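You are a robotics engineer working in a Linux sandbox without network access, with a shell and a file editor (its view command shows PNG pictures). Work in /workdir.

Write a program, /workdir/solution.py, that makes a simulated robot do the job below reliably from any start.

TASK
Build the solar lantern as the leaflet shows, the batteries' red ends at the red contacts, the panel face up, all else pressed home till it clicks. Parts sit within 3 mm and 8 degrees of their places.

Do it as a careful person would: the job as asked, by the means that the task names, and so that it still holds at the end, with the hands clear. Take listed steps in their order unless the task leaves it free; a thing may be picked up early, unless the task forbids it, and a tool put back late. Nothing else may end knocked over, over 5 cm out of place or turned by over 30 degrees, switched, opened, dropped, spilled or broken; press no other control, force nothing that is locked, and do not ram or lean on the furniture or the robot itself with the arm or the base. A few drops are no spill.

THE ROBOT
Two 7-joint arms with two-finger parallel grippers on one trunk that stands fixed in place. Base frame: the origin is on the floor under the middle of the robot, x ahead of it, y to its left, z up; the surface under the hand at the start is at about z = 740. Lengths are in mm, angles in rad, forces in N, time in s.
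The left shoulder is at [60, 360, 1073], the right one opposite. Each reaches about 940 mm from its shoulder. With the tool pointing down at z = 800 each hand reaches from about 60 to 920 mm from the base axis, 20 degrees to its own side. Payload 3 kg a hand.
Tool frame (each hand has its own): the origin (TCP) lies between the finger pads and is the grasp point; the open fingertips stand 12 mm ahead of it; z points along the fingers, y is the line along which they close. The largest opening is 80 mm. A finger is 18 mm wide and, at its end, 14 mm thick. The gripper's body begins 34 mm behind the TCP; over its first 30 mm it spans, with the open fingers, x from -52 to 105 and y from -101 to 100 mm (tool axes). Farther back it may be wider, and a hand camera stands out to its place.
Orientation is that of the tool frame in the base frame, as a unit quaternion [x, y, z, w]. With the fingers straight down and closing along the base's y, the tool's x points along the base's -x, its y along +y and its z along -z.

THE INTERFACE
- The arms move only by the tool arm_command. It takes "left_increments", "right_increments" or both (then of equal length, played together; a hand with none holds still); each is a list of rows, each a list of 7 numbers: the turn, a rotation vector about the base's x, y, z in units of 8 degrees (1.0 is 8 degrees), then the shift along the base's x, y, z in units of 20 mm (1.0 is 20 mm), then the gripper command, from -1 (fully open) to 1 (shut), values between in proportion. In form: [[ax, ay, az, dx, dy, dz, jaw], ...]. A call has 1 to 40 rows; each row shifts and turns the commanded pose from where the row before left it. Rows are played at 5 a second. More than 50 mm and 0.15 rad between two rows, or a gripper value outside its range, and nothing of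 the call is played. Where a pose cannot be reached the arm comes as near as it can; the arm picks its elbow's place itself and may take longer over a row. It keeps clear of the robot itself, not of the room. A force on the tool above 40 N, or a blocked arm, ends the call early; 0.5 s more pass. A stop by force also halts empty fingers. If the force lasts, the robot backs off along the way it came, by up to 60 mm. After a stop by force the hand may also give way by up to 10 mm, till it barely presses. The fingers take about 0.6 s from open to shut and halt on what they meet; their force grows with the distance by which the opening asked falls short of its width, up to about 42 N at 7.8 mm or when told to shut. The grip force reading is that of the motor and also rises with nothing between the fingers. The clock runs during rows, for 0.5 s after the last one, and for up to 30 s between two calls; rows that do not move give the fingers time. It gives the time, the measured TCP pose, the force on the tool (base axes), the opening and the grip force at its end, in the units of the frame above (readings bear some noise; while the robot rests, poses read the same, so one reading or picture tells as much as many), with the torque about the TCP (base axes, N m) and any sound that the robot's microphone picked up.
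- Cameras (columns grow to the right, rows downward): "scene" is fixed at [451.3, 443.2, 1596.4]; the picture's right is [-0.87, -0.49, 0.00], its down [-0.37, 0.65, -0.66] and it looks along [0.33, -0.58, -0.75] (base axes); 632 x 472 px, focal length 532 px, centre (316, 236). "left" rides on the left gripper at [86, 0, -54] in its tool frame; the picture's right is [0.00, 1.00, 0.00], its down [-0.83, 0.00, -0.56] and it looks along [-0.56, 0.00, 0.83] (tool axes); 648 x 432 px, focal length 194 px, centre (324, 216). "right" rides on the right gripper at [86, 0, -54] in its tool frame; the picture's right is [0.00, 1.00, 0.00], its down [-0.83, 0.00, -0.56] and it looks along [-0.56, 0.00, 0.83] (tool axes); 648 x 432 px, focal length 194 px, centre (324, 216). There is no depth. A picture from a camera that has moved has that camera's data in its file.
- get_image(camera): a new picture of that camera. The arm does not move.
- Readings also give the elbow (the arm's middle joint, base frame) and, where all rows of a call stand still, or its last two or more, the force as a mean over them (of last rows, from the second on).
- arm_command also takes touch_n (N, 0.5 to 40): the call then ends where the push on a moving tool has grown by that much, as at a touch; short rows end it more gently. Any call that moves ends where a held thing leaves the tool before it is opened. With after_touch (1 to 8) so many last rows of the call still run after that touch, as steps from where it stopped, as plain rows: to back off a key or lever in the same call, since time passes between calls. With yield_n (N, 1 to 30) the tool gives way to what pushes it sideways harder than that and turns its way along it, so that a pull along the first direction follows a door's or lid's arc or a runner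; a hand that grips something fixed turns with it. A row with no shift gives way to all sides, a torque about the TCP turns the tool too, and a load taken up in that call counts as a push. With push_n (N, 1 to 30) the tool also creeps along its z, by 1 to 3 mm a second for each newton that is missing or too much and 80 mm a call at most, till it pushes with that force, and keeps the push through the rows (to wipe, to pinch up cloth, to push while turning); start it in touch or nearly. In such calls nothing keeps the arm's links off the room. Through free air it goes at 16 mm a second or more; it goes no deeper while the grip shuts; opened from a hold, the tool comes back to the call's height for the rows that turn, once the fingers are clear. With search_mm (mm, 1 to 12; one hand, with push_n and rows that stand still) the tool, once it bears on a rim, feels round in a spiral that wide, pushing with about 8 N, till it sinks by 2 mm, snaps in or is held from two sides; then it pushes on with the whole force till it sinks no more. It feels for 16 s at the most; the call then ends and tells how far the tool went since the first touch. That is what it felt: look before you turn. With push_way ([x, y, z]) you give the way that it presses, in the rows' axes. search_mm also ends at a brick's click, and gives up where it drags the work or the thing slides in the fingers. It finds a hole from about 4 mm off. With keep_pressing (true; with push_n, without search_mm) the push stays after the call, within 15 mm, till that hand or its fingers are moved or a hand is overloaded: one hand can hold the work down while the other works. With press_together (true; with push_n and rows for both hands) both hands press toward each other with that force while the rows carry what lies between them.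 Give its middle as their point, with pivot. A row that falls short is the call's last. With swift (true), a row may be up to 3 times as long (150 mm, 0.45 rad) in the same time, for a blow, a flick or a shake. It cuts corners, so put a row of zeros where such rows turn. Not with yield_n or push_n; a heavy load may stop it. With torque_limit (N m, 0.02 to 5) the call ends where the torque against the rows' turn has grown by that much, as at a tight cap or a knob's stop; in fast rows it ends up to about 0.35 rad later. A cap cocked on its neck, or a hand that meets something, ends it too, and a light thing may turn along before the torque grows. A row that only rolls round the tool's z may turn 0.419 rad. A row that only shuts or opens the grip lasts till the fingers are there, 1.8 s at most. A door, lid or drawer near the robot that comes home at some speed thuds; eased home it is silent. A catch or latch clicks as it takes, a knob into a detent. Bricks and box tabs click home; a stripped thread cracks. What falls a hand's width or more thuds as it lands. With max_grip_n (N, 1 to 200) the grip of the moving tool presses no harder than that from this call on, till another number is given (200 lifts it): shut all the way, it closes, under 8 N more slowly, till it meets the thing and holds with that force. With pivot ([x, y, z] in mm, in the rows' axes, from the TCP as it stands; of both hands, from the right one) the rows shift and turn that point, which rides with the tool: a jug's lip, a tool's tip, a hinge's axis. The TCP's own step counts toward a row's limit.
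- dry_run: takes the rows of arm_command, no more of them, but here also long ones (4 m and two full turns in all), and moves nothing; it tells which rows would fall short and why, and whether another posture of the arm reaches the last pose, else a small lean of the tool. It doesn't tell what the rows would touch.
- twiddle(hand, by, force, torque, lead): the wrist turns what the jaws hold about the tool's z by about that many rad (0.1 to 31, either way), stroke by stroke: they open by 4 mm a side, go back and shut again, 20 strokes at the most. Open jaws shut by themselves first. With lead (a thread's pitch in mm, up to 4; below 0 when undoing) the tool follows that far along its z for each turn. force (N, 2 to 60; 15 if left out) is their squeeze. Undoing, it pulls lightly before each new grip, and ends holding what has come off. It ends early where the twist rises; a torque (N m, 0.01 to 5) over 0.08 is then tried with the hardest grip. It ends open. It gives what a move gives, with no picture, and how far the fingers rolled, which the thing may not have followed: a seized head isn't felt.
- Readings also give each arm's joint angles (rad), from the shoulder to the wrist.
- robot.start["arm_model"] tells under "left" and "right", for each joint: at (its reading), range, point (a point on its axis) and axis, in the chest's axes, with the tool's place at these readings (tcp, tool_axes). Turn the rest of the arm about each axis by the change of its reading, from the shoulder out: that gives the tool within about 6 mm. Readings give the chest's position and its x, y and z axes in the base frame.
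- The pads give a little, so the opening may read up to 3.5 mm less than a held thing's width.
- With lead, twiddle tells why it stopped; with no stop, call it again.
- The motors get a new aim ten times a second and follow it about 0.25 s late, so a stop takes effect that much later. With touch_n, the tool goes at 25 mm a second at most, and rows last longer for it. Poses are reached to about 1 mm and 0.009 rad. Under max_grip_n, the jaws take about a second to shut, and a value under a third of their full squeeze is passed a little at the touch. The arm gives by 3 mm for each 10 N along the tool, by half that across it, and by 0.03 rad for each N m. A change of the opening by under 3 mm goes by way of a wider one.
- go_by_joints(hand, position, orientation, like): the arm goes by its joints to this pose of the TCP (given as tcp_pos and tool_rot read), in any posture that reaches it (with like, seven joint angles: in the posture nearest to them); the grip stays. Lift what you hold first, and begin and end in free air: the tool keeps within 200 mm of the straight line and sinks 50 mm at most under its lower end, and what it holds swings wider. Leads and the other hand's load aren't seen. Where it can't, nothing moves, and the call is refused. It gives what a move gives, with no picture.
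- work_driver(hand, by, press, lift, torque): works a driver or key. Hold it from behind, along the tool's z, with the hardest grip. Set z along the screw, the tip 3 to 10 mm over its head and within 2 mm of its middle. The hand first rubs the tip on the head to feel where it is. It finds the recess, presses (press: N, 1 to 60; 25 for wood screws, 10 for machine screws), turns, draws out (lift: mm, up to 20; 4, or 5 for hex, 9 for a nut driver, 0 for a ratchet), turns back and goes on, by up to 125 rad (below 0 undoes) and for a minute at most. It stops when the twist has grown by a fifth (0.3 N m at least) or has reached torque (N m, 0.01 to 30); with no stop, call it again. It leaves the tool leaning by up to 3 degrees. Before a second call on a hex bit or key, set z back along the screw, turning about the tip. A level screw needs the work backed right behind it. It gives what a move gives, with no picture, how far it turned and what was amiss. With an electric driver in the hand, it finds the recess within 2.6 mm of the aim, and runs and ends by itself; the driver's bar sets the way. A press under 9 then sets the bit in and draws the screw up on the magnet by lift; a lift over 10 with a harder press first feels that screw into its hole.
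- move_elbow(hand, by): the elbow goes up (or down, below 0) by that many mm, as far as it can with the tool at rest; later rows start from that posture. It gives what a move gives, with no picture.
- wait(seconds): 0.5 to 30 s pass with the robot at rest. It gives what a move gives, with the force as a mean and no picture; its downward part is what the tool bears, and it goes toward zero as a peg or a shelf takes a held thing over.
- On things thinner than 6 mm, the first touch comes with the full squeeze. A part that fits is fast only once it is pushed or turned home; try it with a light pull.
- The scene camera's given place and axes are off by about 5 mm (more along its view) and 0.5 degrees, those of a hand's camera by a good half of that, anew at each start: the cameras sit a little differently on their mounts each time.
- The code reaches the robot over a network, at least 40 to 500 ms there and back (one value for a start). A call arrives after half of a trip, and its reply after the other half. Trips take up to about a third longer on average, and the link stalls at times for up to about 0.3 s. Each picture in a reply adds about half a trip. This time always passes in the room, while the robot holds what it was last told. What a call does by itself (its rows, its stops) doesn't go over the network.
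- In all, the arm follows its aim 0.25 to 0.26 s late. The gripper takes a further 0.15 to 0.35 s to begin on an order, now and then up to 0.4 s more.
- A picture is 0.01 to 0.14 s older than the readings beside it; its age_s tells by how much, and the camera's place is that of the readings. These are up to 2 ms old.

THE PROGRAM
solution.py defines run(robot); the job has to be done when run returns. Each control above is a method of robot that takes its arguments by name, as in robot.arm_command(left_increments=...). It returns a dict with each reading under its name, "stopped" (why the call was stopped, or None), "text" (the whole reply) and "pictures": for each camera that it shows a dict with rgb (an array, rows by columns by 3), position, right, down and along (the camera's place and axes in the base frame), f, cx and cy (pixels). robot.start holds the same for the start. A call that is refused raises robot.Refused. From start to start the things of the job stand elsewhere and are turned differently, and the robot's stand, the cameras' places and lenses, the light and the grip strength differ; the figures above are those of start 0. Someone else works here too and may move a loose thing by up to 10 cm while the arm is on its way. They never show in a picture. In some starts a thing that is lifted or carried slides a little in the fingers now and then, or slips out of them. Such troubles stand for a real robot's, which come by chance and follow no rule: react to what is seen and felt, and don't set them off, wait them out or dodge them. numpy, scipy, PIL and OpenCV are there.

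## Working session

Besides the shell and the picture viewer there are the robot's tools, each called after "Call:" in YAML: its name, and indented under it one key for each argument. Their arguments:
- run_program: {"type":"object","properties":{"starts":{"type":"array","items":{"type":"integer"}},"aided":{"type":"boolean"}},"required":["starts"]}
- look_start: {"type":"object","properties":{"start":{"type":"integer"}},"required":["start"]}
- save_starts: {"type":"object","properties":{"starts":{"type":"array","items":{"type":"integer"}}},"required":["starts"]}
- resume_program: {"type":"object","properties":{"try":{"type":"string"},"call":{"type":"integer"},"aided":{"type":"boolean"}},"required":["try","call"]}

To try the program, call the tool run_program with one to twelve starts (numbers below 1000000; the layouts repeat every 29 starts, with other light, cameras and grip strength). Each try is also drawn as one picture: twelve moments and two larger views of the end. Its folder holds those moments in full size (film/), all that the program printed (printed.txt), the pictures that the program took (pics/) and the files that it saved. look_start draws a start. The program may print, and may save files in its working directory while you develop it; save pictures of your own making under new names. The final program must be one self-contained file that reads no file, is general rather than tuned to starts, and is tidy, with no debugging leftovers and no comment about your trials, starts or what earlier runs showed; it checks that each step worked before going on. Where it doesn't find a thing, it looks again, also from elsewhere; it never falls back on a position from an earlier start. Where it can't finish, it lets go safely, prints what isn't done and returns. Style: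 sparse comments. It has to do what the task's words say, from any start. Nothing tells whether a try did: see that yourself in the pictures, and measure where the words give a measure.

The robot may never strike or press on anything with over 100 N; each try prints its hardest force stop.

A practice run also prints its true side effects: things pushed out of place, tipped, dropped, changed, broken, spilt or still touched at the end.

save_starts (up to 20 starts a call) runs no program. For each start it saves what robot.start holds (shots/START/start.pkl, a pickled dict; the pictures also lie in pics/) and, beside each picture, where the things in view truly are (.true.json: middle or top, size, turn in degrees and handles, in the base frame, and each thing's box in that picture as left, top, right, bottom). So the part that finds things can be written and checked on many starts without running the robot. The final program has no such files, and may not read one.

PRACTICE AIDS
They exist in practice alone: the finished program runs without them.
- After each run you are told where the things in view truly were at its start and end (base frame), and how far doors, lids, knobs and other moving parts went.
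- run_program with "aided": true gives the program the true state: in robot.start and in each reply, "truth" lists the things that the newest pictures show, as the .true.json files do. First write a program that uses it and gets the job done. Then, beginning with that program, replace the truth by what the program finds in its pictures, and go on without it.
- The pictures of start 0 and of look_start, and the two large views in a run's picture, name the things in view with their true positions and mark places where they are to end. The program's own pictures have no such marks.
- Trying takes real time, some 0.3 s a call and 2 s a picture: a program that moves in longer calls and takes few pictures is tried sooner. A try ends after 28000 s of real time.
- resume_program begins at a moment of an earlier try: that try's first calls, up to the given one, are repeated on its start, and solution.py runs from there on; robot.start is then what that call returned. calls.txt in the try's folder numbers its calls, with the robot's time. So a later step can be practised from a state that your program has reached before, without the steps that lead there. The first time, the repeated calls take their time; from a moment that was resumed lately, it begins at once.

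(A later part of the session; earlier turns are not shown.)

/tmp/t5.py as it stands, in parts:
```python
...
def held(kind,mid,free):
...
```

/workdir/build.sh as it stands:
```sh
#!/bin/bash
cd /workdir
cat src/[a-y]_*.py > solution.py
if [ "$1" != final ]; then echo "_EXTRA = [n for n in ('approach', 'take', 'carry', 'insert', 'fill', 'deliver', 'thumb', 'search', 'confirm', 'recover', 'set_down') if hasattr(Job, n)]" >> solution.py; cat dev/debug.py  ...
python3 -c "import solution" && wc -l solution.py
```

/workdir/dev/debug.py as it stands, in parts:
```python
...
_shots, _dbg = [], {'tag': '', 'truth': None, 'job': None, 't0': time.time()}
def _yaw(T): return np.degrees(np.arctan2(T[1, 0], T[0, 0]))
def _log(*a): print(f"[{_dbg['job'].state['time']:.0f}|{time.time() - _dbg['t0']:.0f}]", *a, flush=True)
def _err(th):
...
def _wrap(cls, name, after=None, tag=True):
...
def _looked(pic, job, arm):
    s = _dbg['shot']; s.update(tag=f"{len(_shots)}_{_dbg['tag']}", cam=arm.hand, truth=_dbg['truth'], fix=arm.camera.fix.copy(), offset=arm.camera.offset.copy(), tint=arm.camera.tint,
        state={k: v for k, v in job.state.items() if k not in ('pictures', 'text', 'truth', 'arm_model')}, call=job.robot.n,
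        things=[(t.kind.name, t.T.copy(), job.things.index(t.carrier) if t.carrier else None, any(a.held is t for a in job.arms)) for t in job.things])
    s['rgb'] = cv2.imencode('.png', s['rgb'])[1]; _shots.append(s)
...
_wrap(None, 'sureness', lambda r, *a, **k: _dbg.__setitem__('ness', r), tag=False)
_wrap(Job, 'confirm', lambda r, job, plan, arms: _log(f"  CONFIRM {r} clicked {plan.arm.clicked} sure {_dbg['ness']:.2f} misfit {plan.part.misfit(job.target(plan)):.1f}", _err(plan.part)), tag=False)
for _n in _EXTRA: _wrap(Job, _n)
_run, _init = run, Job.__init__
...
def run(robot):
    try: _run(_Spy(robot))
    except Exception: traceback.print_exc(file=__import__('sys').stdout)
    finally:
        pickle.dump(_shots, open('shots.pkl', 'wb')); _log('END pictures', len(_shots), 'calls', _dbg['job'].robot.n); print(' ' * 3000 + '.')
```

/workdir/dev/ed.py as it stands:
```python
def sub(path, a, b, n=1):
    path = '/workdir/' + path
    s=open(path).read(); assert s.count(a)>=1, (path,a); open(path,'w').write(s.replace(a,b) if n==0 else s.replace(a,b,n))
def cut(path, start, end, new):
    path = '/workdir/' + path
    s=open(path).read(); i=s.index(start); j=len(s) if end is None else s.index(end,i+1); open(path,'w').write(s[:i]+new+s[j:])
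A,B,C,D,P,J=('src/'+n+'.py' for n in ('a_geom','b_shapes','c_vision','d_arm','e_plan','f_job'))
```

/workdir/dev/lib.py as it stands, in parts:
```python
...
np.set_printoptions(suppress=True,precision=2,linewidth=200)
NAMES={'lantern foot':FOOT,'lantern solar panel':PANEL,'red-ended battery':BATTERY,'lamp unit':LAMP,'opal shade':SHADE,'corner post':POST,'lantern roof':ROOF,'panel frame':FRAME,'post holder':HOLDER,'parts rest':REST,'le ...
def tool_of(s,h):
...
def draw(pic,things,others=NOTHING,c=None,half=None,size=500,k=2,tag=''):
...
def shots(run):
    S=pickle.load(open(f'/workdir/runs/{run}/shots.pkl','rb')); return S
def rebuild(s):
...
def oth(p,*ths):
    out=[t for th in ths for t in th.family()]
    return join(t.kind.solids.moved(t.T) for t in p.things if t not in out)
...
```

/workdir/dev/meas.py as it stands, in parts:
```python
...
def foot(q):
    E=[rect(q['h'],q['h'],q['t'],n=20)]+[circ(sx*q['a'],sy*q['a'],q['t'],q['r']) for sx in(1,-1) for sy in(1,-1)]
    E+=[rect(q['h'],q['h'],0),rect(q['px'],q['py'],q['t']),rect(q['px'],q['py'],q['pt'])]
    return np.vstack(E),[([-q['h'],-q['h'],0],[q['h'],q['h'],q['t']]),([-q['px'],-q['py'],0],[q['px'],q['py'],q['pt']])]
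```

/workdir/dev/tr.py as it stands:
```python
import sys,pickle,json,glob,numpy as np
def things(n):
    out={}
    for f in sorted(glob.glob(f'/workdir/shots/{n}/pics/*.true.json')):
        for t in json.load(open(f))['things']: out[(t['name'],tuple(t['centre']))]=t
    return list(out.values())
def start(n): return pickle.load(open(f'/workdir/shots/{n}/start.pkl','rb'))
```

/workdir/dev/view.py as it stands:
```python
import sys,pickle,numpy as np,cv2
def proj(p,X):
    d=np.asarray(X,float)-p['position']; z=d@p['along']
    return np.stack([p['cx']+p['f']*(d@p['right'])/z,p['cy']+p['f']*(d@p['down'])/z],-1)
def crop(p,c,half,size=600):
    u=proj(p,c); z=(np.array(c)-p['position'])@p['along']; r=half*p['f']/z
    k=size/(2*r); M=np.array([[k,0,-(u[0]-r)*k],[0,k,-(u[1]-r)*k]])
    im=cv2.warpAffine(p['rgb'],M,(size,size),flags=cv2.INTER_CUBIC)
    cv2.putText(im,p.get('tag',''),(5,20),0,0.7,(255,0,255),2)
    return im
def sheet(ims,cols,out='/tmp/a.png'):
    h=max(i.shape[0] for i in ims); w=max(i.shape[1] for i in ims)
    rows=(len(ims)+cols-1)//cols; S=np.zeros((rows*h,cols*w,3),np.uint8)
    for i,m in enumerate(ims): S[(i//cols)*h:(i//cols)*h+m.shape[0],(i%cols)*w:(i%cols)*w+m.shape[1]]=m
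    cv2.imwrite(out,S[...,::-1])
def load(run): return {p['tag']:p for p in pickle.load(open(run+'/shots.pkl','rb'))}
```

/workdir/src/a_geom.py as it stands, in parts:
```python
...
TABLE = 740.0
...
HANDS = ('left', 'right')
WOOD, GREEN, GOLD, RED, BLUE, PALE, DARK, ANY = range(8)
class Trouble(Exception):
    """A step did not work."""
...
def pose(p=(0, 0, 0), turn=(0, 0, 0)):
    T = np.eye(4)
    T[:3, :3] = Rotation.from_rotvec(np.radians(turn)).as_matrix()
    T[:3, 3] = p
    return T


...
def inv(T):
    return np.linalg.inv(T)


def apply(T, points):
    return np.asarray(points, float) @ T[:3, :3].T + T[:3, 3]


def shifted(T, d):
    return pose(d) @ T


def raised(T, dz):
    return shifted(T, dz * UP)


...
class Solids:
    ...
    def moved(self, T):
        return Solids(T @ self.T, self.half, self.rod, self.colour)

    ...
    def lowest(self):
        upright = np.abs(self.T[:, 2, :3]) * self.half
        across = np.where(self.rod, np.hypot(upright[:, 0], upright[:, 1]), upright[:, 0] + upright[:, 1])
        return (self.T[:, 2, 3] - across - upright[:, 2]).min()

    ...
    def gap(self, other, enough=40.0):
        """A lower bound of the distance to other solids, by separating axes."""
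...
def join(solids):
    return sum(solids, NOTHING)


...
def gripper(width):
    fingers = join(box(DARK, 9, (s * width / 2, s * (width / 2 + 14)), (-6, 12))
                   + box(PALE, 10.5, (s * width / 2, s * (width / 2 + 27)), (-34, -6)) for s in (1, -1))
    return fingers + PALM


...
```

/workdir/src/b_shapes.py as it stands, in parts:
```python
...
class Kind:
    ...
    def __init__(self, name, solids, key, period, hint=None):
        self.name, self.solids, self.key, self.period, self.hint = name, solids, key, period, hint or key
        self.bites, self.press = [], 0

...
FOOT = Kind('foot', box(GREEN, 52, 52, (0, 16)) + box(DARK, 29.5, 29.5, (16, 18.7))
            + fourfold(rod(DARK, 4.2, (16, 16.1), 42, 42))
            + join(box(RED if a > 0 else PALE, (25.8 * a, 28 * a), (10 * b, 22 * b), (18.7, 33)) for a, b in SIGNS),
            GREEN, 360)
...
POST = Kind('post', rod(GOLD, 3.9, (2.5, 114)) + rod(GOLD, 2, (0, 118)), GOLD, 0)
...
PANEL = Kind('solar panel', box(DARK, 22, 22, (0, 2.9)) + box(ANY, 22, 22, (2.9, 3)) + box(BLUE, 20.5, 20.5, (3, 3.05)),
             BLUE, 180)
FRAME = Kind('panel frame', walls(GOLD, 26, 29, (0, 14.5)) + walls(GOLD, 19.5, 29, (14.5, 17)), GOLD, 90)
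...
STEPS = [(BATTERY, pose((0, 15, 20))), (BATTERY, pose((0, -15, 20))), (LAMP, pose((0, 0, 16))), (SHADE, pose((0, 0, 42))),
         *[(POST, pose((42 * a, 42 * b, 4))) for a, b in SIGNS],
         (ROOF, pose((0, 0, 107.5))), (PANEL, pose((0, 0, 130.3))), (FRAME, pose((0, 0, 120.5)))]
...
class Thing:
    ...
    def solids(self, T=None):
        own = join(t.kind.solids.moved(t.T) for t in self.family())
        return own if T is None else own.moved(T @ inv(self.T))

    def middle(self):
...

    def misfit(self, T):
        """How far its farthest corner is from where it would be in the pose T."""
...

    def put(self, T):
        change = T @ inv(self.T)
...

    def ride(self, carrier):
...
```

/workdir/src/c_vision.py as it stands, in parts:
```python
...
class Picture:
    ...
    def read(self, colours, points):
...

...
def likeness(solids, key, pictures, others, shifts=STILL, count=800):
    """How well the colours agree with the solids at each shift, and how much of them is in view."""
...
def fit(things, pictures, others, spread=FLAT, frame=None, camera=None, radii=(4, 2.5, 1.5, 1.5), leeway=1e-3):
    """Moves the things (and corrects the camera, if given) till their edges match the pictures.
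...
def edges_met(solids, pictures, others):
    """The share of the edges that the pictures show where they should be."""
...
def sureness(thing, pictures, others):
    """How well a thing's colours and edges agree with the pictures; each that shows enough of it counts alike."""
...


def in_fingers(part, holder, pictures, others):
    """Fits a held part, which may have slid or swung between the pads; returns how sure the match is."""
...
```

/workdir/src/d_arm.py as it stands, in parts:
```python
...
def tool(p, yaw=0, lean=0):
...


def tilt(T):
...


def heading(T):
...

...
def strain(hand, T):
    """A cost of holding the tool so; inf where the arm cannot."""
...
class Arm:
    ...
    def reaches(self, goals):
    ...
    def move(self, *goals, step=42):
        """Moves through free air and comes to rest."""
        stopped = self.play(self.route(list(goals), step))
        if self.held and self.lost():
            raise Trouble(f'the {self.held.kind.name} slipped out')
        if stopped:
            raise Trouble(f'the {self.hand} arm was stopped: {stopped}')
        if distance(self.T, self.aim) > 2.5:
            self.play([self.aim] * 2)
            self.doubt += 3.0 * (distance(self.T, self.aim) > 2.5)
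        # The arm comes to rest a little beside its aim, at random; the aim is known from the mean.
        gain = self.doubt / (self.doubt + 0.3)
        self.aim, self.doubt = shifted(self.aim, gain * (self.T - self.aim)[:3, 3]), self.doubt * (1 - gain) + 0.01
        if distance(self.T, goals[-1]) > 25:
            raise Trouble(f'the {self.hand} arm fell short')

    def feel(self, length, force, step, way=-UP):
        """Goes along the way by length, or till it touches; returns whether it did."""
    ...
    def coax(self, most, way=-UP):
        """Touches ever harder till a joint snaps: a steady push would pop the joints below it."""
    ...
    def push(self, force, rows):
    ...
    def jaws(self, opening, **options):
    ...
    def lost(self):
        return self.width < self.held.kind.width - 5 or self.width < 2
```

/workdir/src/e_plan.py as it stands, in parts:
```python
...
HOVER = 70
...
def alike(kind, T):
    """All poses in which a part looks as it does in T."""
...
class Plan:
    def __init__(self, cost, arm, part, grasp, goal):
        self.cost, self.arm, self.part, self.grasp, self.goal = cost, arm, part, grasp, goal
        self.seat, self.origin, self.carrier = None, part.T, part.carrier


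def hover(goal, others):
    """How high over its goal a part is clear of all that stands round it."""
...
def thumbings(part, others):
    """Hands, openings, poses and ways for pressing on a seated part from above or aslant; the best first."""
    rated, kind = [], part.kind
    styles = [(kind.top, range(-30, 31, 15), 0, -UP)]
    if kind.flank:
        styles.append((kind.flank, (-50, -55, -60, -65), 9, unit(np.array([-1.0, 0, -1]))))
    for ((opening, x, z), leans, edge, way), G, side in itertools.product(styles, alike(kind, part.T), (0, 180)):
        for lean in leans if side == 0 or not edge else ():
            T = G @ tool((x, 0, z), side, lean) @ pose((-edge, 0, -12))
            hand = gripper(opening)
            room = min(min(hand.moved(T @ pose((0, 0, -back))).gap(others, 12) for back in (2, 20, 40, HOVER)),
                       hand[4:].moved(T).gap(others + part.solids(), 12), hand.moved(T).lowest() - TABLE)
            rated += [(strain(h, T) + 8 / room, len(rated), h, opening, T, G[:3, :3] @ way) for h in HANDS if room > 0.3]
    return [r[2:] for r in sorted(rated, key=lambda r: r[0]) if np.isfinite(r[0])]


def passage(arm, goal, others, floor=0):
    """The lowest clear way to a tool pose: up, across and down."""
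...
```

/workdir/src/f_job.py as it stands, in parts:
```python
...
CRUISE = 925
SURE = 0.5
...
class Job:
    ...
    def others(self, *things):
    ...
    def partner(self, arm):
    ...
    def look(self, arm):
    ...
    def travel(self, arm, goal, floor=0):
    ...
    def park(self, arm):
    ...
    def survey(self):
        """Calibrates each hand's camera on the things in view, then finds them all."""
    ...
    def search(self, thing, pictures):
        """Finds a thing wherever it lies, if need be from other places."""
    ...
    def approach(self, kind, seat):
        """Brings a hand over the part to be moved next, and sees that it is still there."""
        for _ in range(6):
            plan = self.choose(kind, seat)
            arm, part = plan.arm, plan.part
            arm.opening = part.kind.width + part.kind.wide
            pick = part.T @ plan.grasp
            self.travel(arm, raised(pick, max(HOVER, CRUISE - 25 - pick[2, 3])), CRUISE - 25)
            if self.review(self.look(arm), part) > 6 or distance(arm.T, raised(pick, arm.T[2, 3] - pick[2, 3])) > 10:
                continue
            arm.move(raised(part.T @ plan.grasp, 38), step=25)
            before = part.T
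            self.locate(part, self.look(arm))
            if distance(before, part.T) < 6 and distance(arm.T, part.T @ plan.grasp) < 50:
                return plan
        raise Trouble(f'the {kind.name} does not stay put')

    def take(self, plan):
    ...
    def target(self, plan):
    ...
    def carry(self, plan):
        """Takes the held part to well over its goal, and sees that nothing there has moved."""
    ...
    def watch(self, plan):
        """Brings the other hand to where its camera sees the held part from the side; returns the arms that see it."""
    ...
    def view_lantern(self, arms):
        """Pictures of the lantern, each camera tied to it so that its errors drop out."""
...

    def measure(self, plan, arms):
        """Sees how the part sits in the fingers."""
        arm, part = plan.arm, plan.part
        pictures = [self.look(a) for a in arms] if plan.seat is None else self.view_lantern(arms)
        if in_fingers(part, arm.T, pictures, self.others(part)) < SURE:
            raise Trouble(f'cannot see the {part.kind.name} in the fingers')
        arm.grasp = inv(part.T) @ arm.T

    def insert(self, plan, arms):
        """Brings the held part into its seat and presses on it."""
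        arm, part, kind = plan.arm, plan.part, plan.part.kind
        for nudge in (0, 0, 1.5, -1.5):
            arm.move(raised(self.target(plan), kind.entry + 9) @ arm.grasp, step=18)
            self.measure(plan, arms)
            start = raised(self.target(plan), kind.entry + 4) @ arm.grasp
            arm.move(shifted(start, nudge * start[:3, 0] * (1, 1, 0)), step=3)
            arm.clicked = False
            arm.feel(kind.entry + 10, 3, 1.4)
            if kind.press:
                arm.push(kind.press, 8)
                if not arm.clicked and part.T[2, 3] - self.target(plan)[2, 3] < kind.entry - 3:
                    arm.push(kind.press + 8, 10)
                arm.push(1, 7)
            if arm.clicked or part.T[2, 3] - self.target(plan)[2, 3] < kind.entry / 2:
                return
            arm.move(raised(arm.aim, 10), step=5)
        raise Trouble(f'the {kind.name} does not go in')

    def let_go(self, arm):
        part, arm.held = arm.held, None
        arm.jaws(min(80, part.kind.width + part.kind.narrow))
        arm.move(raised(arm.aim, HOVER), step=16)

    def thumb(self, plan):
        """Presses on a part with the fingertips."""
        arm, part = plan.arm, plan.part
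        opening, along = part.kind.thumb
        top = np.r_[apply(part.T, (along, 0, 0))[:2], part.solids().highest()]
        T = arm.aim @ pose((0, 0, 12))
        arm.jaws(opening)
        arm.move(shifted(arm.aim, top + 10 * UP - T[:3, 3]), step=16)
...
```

```bash
cd /workdir; python3 - <<'E'
exec(open('/workdir/dev/ed.py').read())
cut(P,'    for ((opening, x, z), leans','    return [r[2:]','''    for ((opening, x, z), leans, edge, way), G in itertools.product(styles, alike(kind, part.T)):
        hand = gripper(opening)
        for T in (G @ tool((x, 0, z), 0, lean) @ pose((-edge, 0, -12)) for lean in leans):
            room = min(min(hand.moved(T @ pose((0, 0, -back))).gap(others, 12) for back in (2, 20, 40, HOVER)),
                       hand[4:].moved(T).gap(others + part.solids(), 12), hand.moved(T).lowest() - TABLE)
            rated += [(strain(h, T) + 8 / room, h, opening, T, G[:3, :3] @ way) for h in HANDS if room > 0.3]
''')
sub(P,'return [r[2:] for r','return [r[1:] for r')
cut(J,'    def measure(',None,'''    def measure(self, plan, arms):
        """Sees how the part sits in the fingers."""
        arm, part = plan.arm, plan.part
        pictures = [self.look(a) for a in arms] if plan.seat is None else self.view_lantern(arms)
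        arm.check_grip()
        before = part.T
        if in_fingers(part, arm.T, pictures, self.others(part)) < SURE:
            part.put(before)
            raise Trouble(f'cannot see the {part.kind.name} in the fingers')
        arm.grasp = inv(part.T) @ arm.T

    def insert(self, plan, arms):
        """Brings the held part into its seat; returns whether it clicked there."""
        arm, part, kind = plan.arm, plan.part, plan.part.kind
        for nudge in ((0, 0), (0, 0), (1.2, 0), (-1.2, 0), (0, 1.2), (0, -1.2)):
            arm.move(raised(self.target(plan), kind.entry + 9) @ arm.grasp, step=18)
            self.measure(plan, arms)
            seat, snaps = self.target(plan), self.link.snaps
            arm.move(seat @ pose((*nudge, kind.entry + 4)) @ arm.grasp, step=3)
            arm.feel(kind.entry + 10, 3, 1.4)
            if kind.press:
                if kind.gentle and self.link.snaps == snaps:
                    arm.coax(8)
                if not kind.gentle or self.link.snaps == snaps:
                    arm.push(kind.press, 8)
                    if self.link.snaps == snaps and part.T[2, 3] - seat[2, 3] < kind.entry - 3:
                        arm.push(kind.press + 8, 10)
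                    arm.push(1, 7)
            arm.check_grip()
            # The panel is as low as it can be brought once the fingertips stand on the roof beside it.
            low = kind is PANEL and arm.solids().lowest() - seat[2, 3] < 1
            if self.link.snaps > snaps or low or part.T[2, 3] - seat[2, 3] < kind.entry / 2:
                return self.link.snaps > snaps
            arm.move(raised(arm.aim, 10), step=5)
        raise Trouble(f'the {kind.name} does not go in')

    def let_go(self, arm):
        part, arm.held = arm.held, None
        arm.jaws(min(80, part.kind.width + part.kind.narrow))
        arm.move(raised(arm.aim, HOVER), step=16)

    def confirm(self, plan, arms):
        """Whether the part that was let go is seen in its seat."""
        part = plan.part
        pictures = self.view_lantern(arms)
        part.put(self.target(plan))
        fit([part], pictures, self.others(part), (2, 2, 2, 3, 3, 3), radii=(5, 3, 2, 1.5), leeway=1)
        return sureness(part, pictures, self.others(part)) > SURE and part.misfit(self.target(plan)) < 5

    def deliver(self, plan):
        """Takes the held part to its goal."""
        arm, part = plan.arm, plan.part
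        self.carry(plan)
        arms = self.watch(plan)
        self.measure(plan, arms)
        if plan.seat is None:
            arm.move(raised(plan.goal, 8) @ arm.grasp, step=12)
            arm.feel(14, 2.5, 1.2)
            part.put(plan.goal)
            self.let_go(arm)
            return
        clicked = self.insert(plan, arms)
        self.astray = None if clicked else part
        self.let_go(arm)
        if not clicked and not self.confirm(plan, arms):
            raise Trouble(f'the {part.kind.name} is not in its seat')
        self.astray = None
        part.put(self.target(plan))
        part.ride(self.foot)

    def put_back(self, plan):
        """Returns the held part to where it was taken from."""
        arm, part = plan.arm, plan.part
        self.travel(arm, raised(plan.origin, hover(plan.origin, self.others(part))) @ arm.grasp)
        arm.move(raised(plan.origin, 30) @ arm.grasp, step=12)
        arm.feel(36, 2.5, 1.4)
        self.astray = part
        self.let_go(arm)

    def recover(self, plan):
        """Gets the hands clear after a mishap, and finds a part that has gone astray."""
        arm, part = plan.arm, plan.part
        if arm.held and arm.lost():
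            arm.held, self.astray = None, part
        if not arm.held:
            arm.jaws(min(80, max(arm.width, part.kind.width + part.kind.narrow)))
        arm.move(raised(arm.aim, max(20, CRUISE - arm.aim[2, 3])), step=16)
        if self.astray:
            arm.jaws(80)
            self.search(part, [self.look(arm)])
            self.astray = None

    # ---- pressing home

    def unlatched(self):
        """How many of the seated parts have not clicked, or have popped loose again."""
        return sum(t.kind.press > 0 for t in self.foot.load) - self.link.snaps + self.link.pops

    def thumb(self, part, force):
        """Presses on a seated part with the fingertips, if a hand can get at it."""
        for hand, opening, T, way in thumbings(part, self.others(part))[:6]:
            arm = self.arms[HANDS.index(hand)]
            near = shifted(T, -9 * way)
            far = near @ pose((0, 0, -HOVER))
            self.park(self.partner(arm))
            arm.opening = opening
            route = passage(arm, far, self.others() + self.partner(arm).solids())
            if route and arm.reaches(route + [near, T]):
                arm.move(*route)
                arm.move(near, step=12)
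                snaps = self.link.snaps
                if arm.feel(18, 2, 0.8, way) and self.link.snaps == snaps:
                    arm.coax(force, way)
                arm.move(near, far, step=12)
                return

    def fasten(self):
        """Presses on the seated parts from the top down till every joint has been heard to close."""
        newest, *older = self.foot.load[::-1]
        for force, part in itertools.product((3.5, 5, 8), [newest] + sorted(older, key=lambda t: t.kind is POST)):
            if self.unlatched() > 0 and part.kind.press:
                self.thumb(part, force if part.kind.gentle else 8)
        if self.unlatched() > 0:
            print(f'Not done: a click is missing after the {newest.kind.name}')
        self.link.snaps += self.unlatched()

    # ---- the whole

    def fill(self, kind, seat):
        """Fills a seat of the lantern, whatever goes wrong on the way."""
        count, trouble, failures = len(self.foot.load), None, 0
        for _ in range(12):
            try:
                if trouble and self.plan:
                    self.recover(self.plan)
                trouble = None
                if len(self.foot.load) > count:
                    return self.fasten()
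                if self.plan and self.plan.arm.held and failures >= 2:
                    self.put_back(self.plan)
                    self.recover(self.plan)
                if not (self.plan and self.plan.arm.held):
                    self.plan, failures = self.approach(kind, seat), 0
                    self.take(self.plan)
                self.deliver(self.plan)
            except Trouble as mishap:
                print(f'{mishap}; trying again')
                trouble, failures = mishap, failures + 1
        raise Trouble(trouble or f'the {kind.name} is not in place')

    def steps(self):
        """The leaflet's steps. The nearest post comes last: that seat is easiest to fill from the table."""
        posts = sorted((step for step in STEPS if step[0] is POST), key=lambda step: -(self.foot.T @ step[1])[0, 3])
        return [posts.pop(0) if step[0] is POST else step for step in STEPS]

    def withdraw(self):
        """Sets down what is still held and takes the hands clear."""
        for arm in sorted(self.arms, key=lambda arm: arm.held is not None):
            for move in (self.put_back, None, None) if arm.held else (None, None):
                try:
                    if move:
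                        move(self.plan)
                    elif arm.held:
                        arm.feel(arm.solids().lowest() - TABLE, 2.5, 4)
                        self.let_go(arm)
                    else:
                        self.park(arm)
                except Trouble as trouble:
                    print(trouble)


def run(robot):
    job = Job(robot)
    try:
        job.survey()
        for kind, seat in job.steps():
            job.fill(kind, seat)
    except Trouble as trouble:
        done = len(job.foot.load) if job.foot else 0
        print(f'Not done: {", ".join(kind.name for kind, _ in STEPS[done:]) or "pressing home"} ({trouble})')
    job.withdraw()
''')
sub(D,'''        if self.held and self.lost():
            raise Trouble(f'the {self.held.kind.name} slipped out')
''','''        self.check_grip()
''')
sub(D,'''        return self.width < self.held.kind.width - 5 or self.width < 2''','''        return self.width < self.held.kind.width - 5 or self.width < 2

    def check_grip(self):
        if self.held and self.lost():
            raise Trouble(f'the {self.held.kind.name} slipped out')''')
sub(P,"self.seat, self.origin, self.carrier = None, part.T, part.carrier","self.seat, self.origin = None, part.T")
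sub(J,'''        pick = part.T @ plan.grasp
        arm.move(raised(pick, 30), step=10)''','''        pick, plan.origin = part.T @ plan.grasp, part.T
        arm.move(raised(pick, 30), step=10)''')
sub(B,"self.bites, self.press = [], 0","self.bites, self.press, self.gentle = [], 0, False")
# debug wrapper
G='dev/debug.py'
sub(G,"_dbg['job'].state['time']","_dbg['job'].link.state['time']")
sub(G,"job.state.items()","job.link.state.items()")
sub(G,"job.robot.n","job.link.robot.n",0)
sub(G,"_dbg['job'].robot.n","_dbg['job'].link.robot.n")
sub(G,"clicked {plan.arm.clicked}","clicked False")
sub(G,"for _n in _EXTRA","_wrap(Job, 'fill', lambda r, job, kind, seat: _log(f'FILLED {kind.name} snaps {job.link.snaps} pops {job.link.pops}'), tag=False)\n_th = Job.thumb\ndef _th2(job, part, force): _log('THUMB', part.kind.name, force); _th(job, part, force)\nJob.thumb = _th2\nfor _n in _EXTRA")
sub('build.sh',"'set_down'","'put_back', 'fasten'")
E
cat > dev/x_pull.py <<'E'


_wd = Job.withdraw
def _wd2(job):
    """lift the finished lantern by its frame"""
    try:
        fr = [t for t in job.foot.load if t.kind is FRAME]
        if fr:
            fr = fr[0]; plan = job.plan; arm = plan.arm
            _log('PULLTEST'); arm.opening = 72
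            job.travel(arm, raised(fr.T @ plan.grasp, 60)); arm.move(fr.T @ plan.grasp, step=8); arm.jaws(0)
            arm.move(raised(arm.aim, 6), step=1); job.look(arm)
            _log('PULL', job.link.robot.wait(seconds=1)[arm.hand + '_wrist_force'], [(t['name'][-5:], t['centre'][2]) for t in _dbg['truth'] if abs(t['centre'][0] - job.foot.T[0, 3]) + abs(t['centre'][1] - job.foot.T[1, 3]) < 100])
            arm.feel(8, 2, 0.6); arm.jaws(72); arm.move(raised(arm.aim, 60), step=10)
    except Trouble as e: print(e)
    _wd(job)
Job.withdraw = _wd2
E
./build.sh dev/x_pull.py
export OMP_NUM_THREADS=1; cat > /tmp/t.py <<'E'
exec(open('/workdir/dev/lib.py').read())
S=shots('014_start9')
for i in (97,99,101):
    p=rebuild(S[i]); q=rebuild(S[i+1]); h=p.held; T=h.T
    s=in_fingers(h,p.tool,[p,q],oth(p,h)); t=[t for t in p.truth if 'solar' in t['name']][0]
    print(i,round(s,2),apply(h.T,(0,0,1.5))-t['centre'],np.degrees(np.arccos(h.T[2,2])))
p=rebuild(S[-1]); foot=near(p,FOOT)
for t in p.things:
    if t.kind in (FRAME,): t.ride(foot)
for t in foot.load:
    if t.kind.press:
        t0=time.time(); r=thumbings(t,oth(p,t)); print(t.kind.name,len(r),round(time.time()-t0,1),[(h,round(tilt(T)),round(heading(T))) for h,o,T,w in r[:4]])
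E
python3 /tmp/t.py
```

```text
1471 solution.py
97 0.66 [ 1.85 -1.   -0.14] 0.451673661936947
99 0.56 [-0.14  0.01  0.95] 0.966986090430468
101 0.68 [-0.3   0.72  1.44] 1.3562942241461662
battery 0 0.0 []
battery 0 0.0 []
shade 10 0.0 [('right', 50, 164), ('right', 55, 164), ('left', 50, 164), ('left', 55, 164)]
lamp unit 4 0.1 [('right', 65, 164), ('left', 65, 164), ('right', 60, 164), ('left', 60, 164)]
roof 25 0.0 [('right', 0, 164), ('right', 0, -16), ('right', 0, 74), ('left', 0, -16)]
post 114 0.1 [('left', 0, -46), ('right', 0, 29), ('right', 0, 149), ('left', 0, -31)]
post 62 0.1 [('right', 0, -1), ('right', 0, 74), ('right', 0, 134), ('right', 0, 59)]
post 106 0.1 [('right', 0, 59), ('left', 0, 179), ('left', 0, -1), ('right', 0, -1)]
post 67 0.1 [('right', 0, -31), ('right', 0, 44), ('right', 0, 149), ('right', 0, 134)]
panel frame 25 0.0 [('right', 0, 74), ('right', 0, 164), ('right', 0, -16), ('left', 0, -106)]
```

```bash
cd /workdir; export OMP_NUM_THREADS=1; cat > /tmp/t.py <<'E'
exec(open('/workdir/dev/lib.py').read())
ims=[]
for run in ('014_start9','014_start1','014_start2','014_start4','014_start7'):
    S=shots(run); n=0
    for i in range(len(S)-1):
        if not any(t[3] and t[0]=='solar panel' for t in S[i]['things']) or not S[i]['tag'].endswith(('deliver','insert')) or S[i]['cam']==S[i+1]['cam'] or S[i]['cam']!='right': continue
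        p=rebuild(S[i]); q=rebuild(S[i+1]); h=p.held
        s=in_fingers(h,p.tool,[p,q],oth(p,h)); t=[t for t in p.truth if 'solar' in t['name']][0]
        o=oth(p,h)
        print(run,i,round(s,2),apply(h.T,(0,0,1.5))-t['centre'],round(np.degrees(np.arccos(h.T[2,2])),1),[(round(likeness(h.solids(),BLUE,[x],o)[0][0],2),round(edges_met(h.solids(),[x],o),2)) for x in (p,q)])
        n+=1
        if n==2:
            if len(ims)<12:
                ims+=[draw(x,[h],o,c=h.middle(),half=40,size=300,tag=x.tag) for x in (p,q)]
                p.rgb=(np.dstack([p.maps[PALE],p.maps[DARK],p.maps[BLUE]])*255).astype(np.uint8); ims.append(draw(p,[],o,c=h.middle(),half=40,size=300))
            break
sheet(ims,3)
E
python3 /tmp/t.py
```

```text
014_start9 97 0.66 [ 1.85 -1.   -0.14] 0.5 [(np.float64(0.87), np.float64(0.62)), (np.float64(0.26), np.float64(0.72))]
014_start9 99 0.56 [-0.14  0.01  0.95] 1.0 [(np.float64(0.74), np.float64(0.45)), (np.float64(0.27), np.float64(0.64))]
014_start1 107 0.66 [0.65 0.24 0.45] 0.2 [(np.float64(0.69), np.float64(0.67)), (np.float64(0.29), np.float64(0.81))]
014_start1 109 0.63 [0.19 0.09 1.16] 0.5 [(np.float64(0.68), np.float64(0.49)), (np.float64(0.32), np.float64(0.86))]
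014_start2 97 0.6 [ 1.28 -0.76  0.23] 0.8 [(np.float64(0.71), np.float64(0.71)), (np.float64(0.06), np.float64(0.75))]
014_start2 99 0.7 [ 1.04  0.1  -0.01] 0.8 [(np.float64(0.89), np.float64(0.64)), (np.float64(0.37), np.float64(0.76))]
014_start4 97 0.67 [ 0.76 -0.18  0.2 ] 0.4 [(np.float64(0.86), np.float64(0.71)), (np.float64(0.24), np.float64(0.7))]
014_start4 99 0.65 [-0.22 -0.02  1.31] 1.2 [(np.float64(0.71), np.float64(0.56)), (np.float64(0.51), np.float64(0.69))]
014_start7 104 0.63 [ 0.87 -0.33  0.26] 0.5 [(np.float64(0.84), np.float64(0.65)), (np.float64(0.22), np.float64(0.65))]
014_start7 106 0.67 [ 1.19  0.58 -0.05] 0.4 [(np.float64(0.69), np.float64(0.62)), (np.float64(0.34), np.float64(0.88))]
```

View /tmp/a.png

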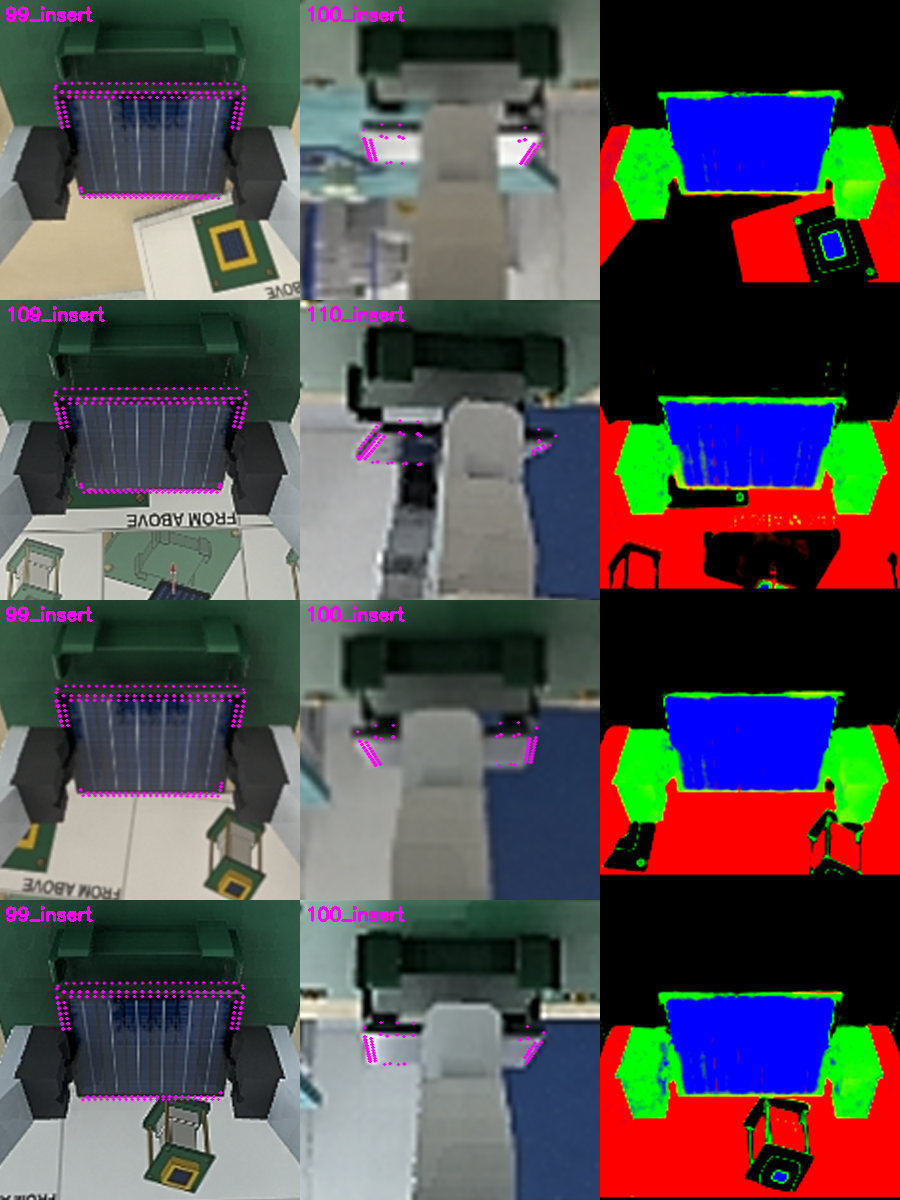

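```bash
cd /workdir; python3 - <<'E'
exec(open('/workdir/dev/ed.py').read())
sub(J,'''        before = part.T
        if in_fingers(part, arm.T, pictures, self.others(part)) < SURE:
            part.put(before)
            raise Trouble(f'cannot see the {part.kind.name} in the fingers')
        arm.grasp = inv(part.T) @ arm.T
''','''        if in_fingers(part, arm.T, pictures[:1] if part.kind is PANEL else pictures, self.others(part)) > SURE:
            arm.grasp = inv(part.T) @ arm.T
        part.put(arm.T @ inv(arm.grasp))
''')
E
export OMP_NUM_THREADS=1; sed -i 's/s=in_fingers(h,p.tool,\[p,q\]/s=in_fingers(h,p.tool,[p]/' /tmp/t.py; python3 /tmp/t.py | cut -c1-60
cat > dev/sm.py <<'E'
import sys,re,glob
import numpy as np
def nums(s): return [float(x) for x in re.findall(r'-?\d+\.?\d*',s)]
for d in sorted(glob.glob(f'/workdir/runs/{sys.argv[1]}*')):
    out=[]
    for l in open(d+'/printed.txt'):
        l=re.sub(r' +',' ',l.rstrip()); snd=''.join({'snap':'*','pop':'p','thud':'T'}[w] for w in re.findall(r'\b(snap|pop|thud)\b',l))
        if 'PLAN' in l:
            m=re.search(r'\[(\d+)\|.*PLAN (\w+ ?\w*?) (left|right) last=(\w+) cost (\S+) lean (\d+).*call (\d+)',l)
            nm={'solar panel':'PV','panel frame':'FR'}.get(m[2],m[2][:2].upper())
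            out.append(f"\n  #{m[7]} {nm} {m[3][0]}{'' if m[4]=='True' else ' RELAY'} {m[6]}°" if len(sys.argv)>2 else f" |{nm}{m[3][0]}{'' if m[4]=='True' else 'R'}")
        elif ' held ' in l and ' slid [' in l:
            sl=nums(re.search(r'slid (.*?)\] [a-z]',l)[1]); e=re.search(r'ERR \[(.*?)\]',l); su=float(re.search(r'held (\S+)',l)[1])
            if su<0.58: out.append(f' s{su}')
            if max(abs(sl[0]),abs(sl[2]))>3.5 or abs(sl[4])>4: 
                t=f" slid({sl[0]:.0f},{sl[2]:.0f},{sl[4]:.0f}°)"
                if t not in out[-2:]: out.append(t)
            if e and np.abs(nums(e[1])).max()>2.2: out.append(' E('+','.join(f'{x:.0f}' for x in nums(e[1]))+')')
        elif 'watch []' in l: out.append(' NOWATCH')
        elif 'left the' in l or 'held thing' in l: out.append(' {DROP '+re.search(r'#\d+',l)[0]+snd+'}')
        elif "'touch_n': 4}" in l and 'touch;' not in l and not snd: pass
        elif 'touch_n' in l: out.append(('t' if out and out[-1][-1] in 't*pP' else ' t')+snd)
        elif 'push_n' in l:
            if "'push_n': 1," not in l or snd: out.append('P'+snd)
        elif re.search(r' #\d+ ',l) and (snd or 'stopped' in l): out.append(' {'+re.search(r'#\d+',l)[0]+snd+(' STOP' if 'stopped' in l else '')+'}')
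        elif 'THUMB' in l: out.append(' ['+l.split('THUMB ')[1][:5]+']')
        elif 'CONFIRM' in l:
            m=re.search(r'CONFIRM (\w+) clicked (\w+) sure (\S+) misfit (\S+)',l); out.append(f" C({m[1][0]},{m[3]},{m[4]})")
        elif 'TROUBLE' in l: out.append(' !'+l[l.index('TROUBLE')+11:][:50]+'!')
        elif ' hunt ' in l:
            m=re.search(r'hunt (\S+) (\w+ ?\w?)',l); out.append(f' h({m[2]} {m[1]})')
        elif 'PULL ' in l: out.append(' PULL '+re.search(r'PULL (\[.*?\])',l)[1]+str(re.findall(r"foot', (\d+)",l)))
        elif 'Error' in l or l.startswith('Not done') or 'Refused' in l: out.append(' '+l[:150])
        elif 'END' in l: out.append(' END '+l.split(']')[0][1:])
    s=re.sub(r't{3,}',lambda m:f't{len(m[0])}',''.join(out))
    print(d.split('/')[-1],s[:1500])
E
./build.sh dev/x_pull.py
```

```text
014_start9 97 0.72 [ 1.32 -0.81  0.18] 0.7 [(np.float64(0.74
014_start9 99 0.84 [ 2.43 -0.79 -0.06] 0.8 [(np.float64(0.91
014_start1 107 0.73 [11.36  1.19 -5.92] 3.9 [(np.float64(0.7
014_start1 109 0.72 [ 23.83  -5.8  -17.24] 23.6 [(np.float64
014_start2 97 0.73 [ 1.1  -0.75  0.33] 0.7 [(np.float64(0.71
014_start2 99 0.81 [1.   0.1  0.01] 0.8 [(np.float64(0.89), 
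014_start4 97 0.81 [ 0.6  -0.17  0.34] 0.3 [(np.float64(0.86
014_start4 99 0.83 [ 1.33 -0.17  0.52] 0.8 [(np.float64(0.89
014_start7 104 0.74 [ 1.48 -0.35 -0.03] 0.5 [(np.float64(0.7
014_start7 106 0.77 [ 26.08  -0.22 -12.49] 5.1 [(np.float64(
1469 solution.py
```

Call:
run_program:
  starts: [1,2,7,11,12,13]
  aided: true

```text
start 1: the program ran to its end; ended at 605 s after 318 calls; force stops 0; side effects: none; picture: runs/027_start1/film.png
truly, at the start (base frame, mm): lantern foot middle [794.0, -117.0, 756.0], turned -101.0 degrees; lantern solar panel middle [688.0, 58.0, 756.0], turned -84.0 degrees; red-ended battery middle [677.0, 162.0, 753.0], turned 6.0 degrees; red-ended battery middle [682.0, 117.0, 753.0], turned 6.0 degrees; lamp unit middle [859.0, 42.0, 774.0], turned -83.0 degrees; opal shade middle [824.0, 155.0, 776.0], turned -124.0 degrees; corner post middle [815.0, -256.0, 804.0], turned -61.0 degrees; corner post middle [834.0, -291.0, 804.0], turned -61.0 degrees; corner post middle [853.0, -326.0, 804.0], turned -61.0 degrees; corner post middle [873.0, -362.0, 804.0], turned -61.0 degrees; lantern roof middle [609.0, -261.0, 754.0], turned -79.0 degrees; panel frame middle [702.0, -420.0, 748.0], turned -69.0 degrees; parts rest middle [684.0, 102.0, 747.0], turned -84.0 degrees; post holder middle [844.0, -309.0, 752.0], turned -61.0 degrees
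truly, at the end (base frame, mm): lantern foot middle [795.0, -118.0, 756.0], turned -101.0 degrees; lantern solar panel middle [688.0, 58.0, 756.0], turned -84.0 degrees; lamp unit middle [795.0, -118.0, 790.0], turned -101.0 degrees; opal shade middle [795.0, -118.0, 818.0], turned 170.0 degrees; corner post middle [818.0, -253.0, 804.0], turned -46.0 degrees; corner post middle [844.0, -84.0, 803.0], turned -40.0 degrees; corner post middle [828.0, -167.0, 803.0], turned -55.0 degrees; corner post middle [761.0, -69.0, 803.0], turned -86.0 degrees; lantern roof middle [609.0, -261.0, 754.0], turned -79.0 degrees; panel frame middle [702.0, -420.0, 748.0], turned -69.0 degrees
                                                                                                                                                                                                                                                                                                                                                                                                                                                                                                                                                                                                                                                                                                                                                                                                                                                                                                                                                                                                                                                                                                                                                                                                                                                                                                                                                                                                                                                                                                                                                                                                                                                                                                                                                                              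                                                                                                                                                                                                                                                                                                                                                                                                                                                                                                                                                                                                                                                                                                                                                                                                                    .

start 2: the program ran to its end; ended at 1341 s after 593 calls; force stops 0; side effects: none; picture: runs/027_start2/film.png
truly, at the start (base frame, mm): lantern foot middle [707.0, -108.0, 756.0], turned -88.0 degrees; lantern solar panel middle [680.0, 71.0, 756.0], turned -80.0 degrees; red-ended battery middle [662.0, 173.0, 753.0], turned 10.0 degrees; red-ended battery middle [670.0, 129.0, 753.0], turned 10.0 degrees; lamp unit middle [788.0, 29.0, 774.0], turned -92.0 degrees; opal shade middle [803.0, 216.0, 776.0], turned -101.0 degrees; corner post middle [801.0, -242.0, 804.0], turned -74.0 degrees; corner post middle [812.0, -280.0, 804.0], turned -74.0 degrees; corner post middle [823.0, -319.0, 804.0], turned -74.0 degrees; corner post middle [834.0, -357.0, 804.0], turned -74.0 degrees; lantern roof middle [630.0, -264.0, 754.0], turned -66.0 degrees; panel frame middle [683.0, -420.0, 748.0], turned -80.0 degrees; parts rest middle [672.0, 114.0, 747.0], turned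 -80.0 degrees; post holder middle [818.0, -300.0, 752.0], turned -74.0 degrees
truly, at the end (base frame, mm): lantern foot middle [708.0, -107.0, 756.0], turned -89.0 degrees; lantern solar panel middle [692.0, -110.0, 876.0], turned -89.0 degrees; lamp unit middle [708.0, -107.0, 790.0], turned -89.0 degrees; opal shade middle [708.0, -107.0, 818.0], turned -89.0 degrees; corner post middle [750.0, -149.0, 803.0], turned -74.0 degrees; corner post middle [749.0, -65.0, 803.0], turned -58.0 degrees; corner post middle [667.0, -150.0, 803.0], turned -59.0 degrees; corner post middle [665.0, -66.0, 803.0], turned -58.0 degrees; lantern roof middle [708.0, -107.0, 861.0], turned -89.0 degrees; panel frame middle [683.0, -420.0, 748.0], turned -80.0 degrees
                                                                                                                                                                                                                                                                                                                                                                                                                                                                                                                                                                                                                                                                                                                                                                                                                                                                                                                                                                                                                                                                                                                                                                                                                                                                                                                                                                                                                                                                                                                                                                                                                                                                                              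                                                                                                                                                                                                                                                                                                                                                                                                                                                                                                                                                                                                                                                                                                                                                                                                                                                                                                    .

start 7: the program ran to its end; ended at 182 s after 141 calls; force stops 0; side effects: none; picture: runs/027_start7/film.png
truly, at the start (base frame, mm): lantern foot middle [773.0, -116.0, 756.0], turned -92.0 degrees; lantern solar panel middle [690.0, 116.0, 756.0], turned -85.0 degrees; red-ended battery middle [681.0, 220.0, 753.0], turned 5.0 degrees; red-ended battery middle [685.0, 175.0, 753.0], turned 5.0 degrees; lamp unit middle [810.0, 71.0, 774.0], turned -115.0 degrees; opal shade middle [810.0, 172.0, 776.0], turned -119.0 degrees; corner post middle [830.0, -288.0, 804.0], turned -91.0 degrees; corner post middle [829.0, -328.0, 804.0], turned -91.0 degrees; corner post middle [828.0, -367.0, 804.0], turned -91.0 degrees; corner post middle [827.0, -407.0, 804.0], turned -91.0 degrees; lantern roof middle [723.0, -261.0, 754.0], turned -79.0 degrees; panel frame middle [578.0, -386.0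, 748.0], turned -89.0 degrees; parts rest middle [686.0, 160.0, 747.0], turned -85.0 degrees; post holder middle [828.0, -347.0, 752.0], turned -91.0 degrees
truly, at the end (base frame, mm): lantern foot middle [773.0, -116.0, 756.0], turned -91.0 degrees; lantern solar panel middle [690.0, 116.0, 756.0], turned -85.0 degrees; red-ended battery middle [586.0, -116.0, 747.0], turned -92.0 degrees; red-ended battery middle [788.0, -116.0, 767.0], turned -92.0 degrees; lamp unit middle [810.0, 71.0, 774.0], turned -115.0 degrees; opal shade middle [810.0, 172.0, 776.0], turned -119.0 degrees; corner post middle [830.0, -288.0, 804.0], turned -91.0 degrees; corner post middle [829.0, -328.0, 804.0], turned -91.0 degrees; corner post middle [828.0, -367.0, 804.0], turned -91.0 degrees; corner post middle [827.0, -407.0, 804.0], turned -91.0 degrees; lantern roof middle [723.0, -261.0, 754.0], turned -79.0 degrees; panel frame middle [578.0, -386.0, 748.0], turned -89.0 degrees
                                                                                                                                                                                                                                                                                                                                                                                                                                                                                                                                                                                                                                                                                                                                                                                                                                                                                                                                                                                                                                                                                                                                                                                                                                                                                                                                                                                                                                                                 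                                                                                                                                                                                                                                                                                                                                                                                                                                                                                                                                                                                                                                                                                                                                                                                                                                                                                                                                                                                                                                                                                                                                 .

start 11: the program ran to its end; ended at 779 s after 423 calls; force stops 0; side effects: none; picture: runs/027_start11/film.png
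truly, at the start (base frame, mm): lantern foot middle [726.0, -60.0, 756.0], turned -75.0 degrees; lantern solar panel middle [626.0, 70.0, 756.0], turned -91.0 degrees; red-ended battery middle [627.0, 174.0, 753.0], turned -1.0 degrees; red-ended battery middle [626.0, 129.0, 753.0], turned -1.0 degrees; lamp unit middle [787.0, 64.0, 774.0], turned -94.0 degrees; opal shade middle [885.0, 108.0, 776.0], turned -87.0 degrees; corner post middle [808.0, -227.0, 804.0], turned -73.0 degrees; corner post middle [820.0, -266.0, 804.0], turned -73.0 degrees; corner post middle [831.0, -304.0, 804.0], turned -73.0 degrees; corner post middle [843.0, -342.0, 804.0], turned -73.0 degrees; lantern roof middle [662.0, -195.0, 754.0], turned -92.0 degrees; panel frame middle [698.0, -313.0, 748.0], turned -74.0 degrees; parts rest middle [626.0, 114.0, 747.0], turned -91.0 degrees
truly, at the end (base frame, mm): lantern foot middle [723.0, -60.0, 756.0], turned -75.0 degrees; lantern solar panel middle [724.0, -60.0, 872.0], turned -75.0 degrees; lamp unit middle [723.0, -60.0, 790.0], turned -75.0 degrees; opal shade middle [723.0, -60.0, 818.0], turned -75.0 degrees; corner post middle [775.0, -90.0, 803.0], turned -60.0 degrees; corner post middle [753.0, -9.0, 803.0], turned -45.0 degrees; corner post middle [694.0, -112.0, 803.0], turned -44.0 degrees; corner post middle [672.0, -31.0, 803.0], turned -61.0 degrees; lantern roof middle [723.0, -60.0, 861.0], turned -75.0 degrees; panel frame middle [723.0, -60.0, 869.0], turned -75.0 degrees; parts rest middle [626.0, 112.0, 747.0], turned -91.0 degrees; post holder middle [825.0, -285.0, 752.0], turned -73.0 degrees
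                                                                                                                                                                                                                                                                                                                                                                                                                                                                                                                                                                                                                                                                                                                                                                                                                                                                                                                                                                                                                                                                                                                                                                                                                                                                                                                                                                                                                                                                                                                                                                                                                                                                                                                                                                                                                                                                                                                                                                                                                                                                                                                                                                                                                                                                                                                                                                                                                                                                                                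                                                                                                  .

start 12: the program ran to its end; ended at 654 s after 370 calls; force stops 0; side effects: none; picture: runs/027_start12/film.png
truly, at the start (base frame, mm): lantern foot middle [706.0, -108.0, 756.0], turned -110.0 degrees; lantern solar panel middle [597.0, 84.0, 756.0], turned -99.0 degrees; red-ended battery middle [613.0, 187.0, 753.0], turned -9.0 degrees; red-ended battery middle [606.0, 142.0, 753.0], turned -9.0 degrees; lamp unit middle [840.0, 65.0, 774.0], turned -70.0 degrees; opal shade middle [874.0, 209.0, 776.0], turned -97.0 degrees; corner post middle [855.0, -264.0, 804.0], turned -119.0 degrees; corner post middle [836.0, -299.0, 804.0], turned -119.0 degrees; corner post middle [816.0, -334.0, 804.0], turned -119.0 degrees; corner post middle [797.0, -369.0, 804.0], turned -119.0 degrees; lantern roof middle [666.0, -276.0, 754.0], turned -99.0 degrees; panel frame middle [704.0, -435.0, 748.0], turned -65.0 degrees; parts rest middle [604.0, 128.0, 747.0], turned -99.0 degrees; post holder middle [826.0, -317.0, 752.0], turned -119.0 degrees
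truly, at the end (base frame, mm): lantern foot middle [706.0, -109.0, 756.0], turned -110.0 degrees; lantern solar panel middle [706.0, -108.0, 873.0], turned 159.0 degrees; lamp unit middle [706.0, -109.0, 790.0], turned -110.0 degrees; opal shade middle [706.0, -109.0, 819.0], turned -110.0 degrees; corner post middle [652.0, -134.0, 803.0], turned -110.0 degrees; corner post middle [682.0, -55.0, 803.0], turned -140.0 degrees; corner post middle [731.0, -163.0, 803.0], turned -96.0 degrees; corner post middle [760.0, -84.0, 803.0], turned -110.0 degrees; lantern roof middle [706.0, -109.0, 862.0], turned -111.0 degrees; panel frame middle [706.0, -109.0, 870.0], turned -20.0 degrees; parts rest middle [604.0, 127.0, 747.0], turned -99.0 degrees
                                                                                                                                                                                                                                                                                                                                                                                                                                                                                                                                                                                                                                                                                                                                                                                                                                                                                                                                                                                                                                                                                                                                                                                                                                                                                                                                                                                                                                                                                                                                                                                                                                                                                                        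                                                                                                                                                                                                                                                                                                                                                                                                                                                                                                                                                                                                                                                                                                                                                                                                                                                                                          .

start 13: the program ran to its end; ended at 1344 s after 614 calls; force stops 0; side effects: none; picture: runs/027_start13/film.png
truly, at the start (base frame, mm): lantern foot middle [703.0, -82.0, 756.0], turned -104.0 degrees; lantern solar panel middle [613.0, 80.0, 756.0], turned -93.0 degrees; red-ended battery middle [619.0, 184.0, 753.0], turned -3.0 degrees; red-ended battery middle [616.0, 139.0, 753.0], turned -3.0 degrees; lamp unit middle [844.0, 42.0, 774.0], turned -92.0 degrees; opal shade middle [791.0, 210.0, 776.0], turned -72.0 degrees; corner post middle [794.0, -200.0, 804.0], turned -96.0 degrees; corner post middle [790.0, -240.0, 804.0], turned -96.0 degrees; corner post middle [786.0, -280.0, 804.0], turned -96.0 degrees; corner post middle [782.0, -320.0, 804.0], turned -96.0 degrees; lantern roof middle [649.0, -232.0, 754.0], turned -84.0 degrees; panel frame middle [600.0, -337.0, 748.0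], turned -91.0 degrees; parts rest middle [616.0, 124.0, 747.0], turned -93.0 degrees; post holder middle [788.0, -260.0, 752.0], turned -96.0 degrees
truly, at the end (base frame, mm): lantern foot middle [702.0, -82.0, 756.0], turned -104.0 degrees; lantern solar panel middle [699.0, -91.0, 874.0], turned -105.0 degrees; lamp unit middle [702.0, -82.0, 790.0], turned -104.0 degrees; opal shade middle [702.0, -82.0, 818.0], turned -105.0 degrees; corner post middle [753.0, -51.0, 803.0], turned -105.0 degrees; corner post middle [732.0, -133.0, 803.0], turned -90.0 degrees; corner post middle [671.0, -30.0, 803.0], turned -75.0 degrees; corner post middle [651.0, -112.0, 803.0], turned -75.0 degrees; lantern roof middle [702.0, -82.0, 861.0], turned -105.0 degrees; panel frame middle [600.0, -337.0, 748.0], turned -91.0 degrees; parts rest middle [616.0, 122.0, 747.0], turned -93.0 degrees
                                                                                                                                                                                                                                                                                                                                                                                                                                                                                                                                                                                                                                                                                                                                                                                                                                                                                                                                                                                                                                                                                                                                                                                                                                                                                                                                                                                                                                                                                                                                                      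                                                                                                                                                                                                                                                                                                                                                                                                                                                                                                                                                                                                                                                                                                                                                                                                                                                                                                                                                                                                                                            .
```

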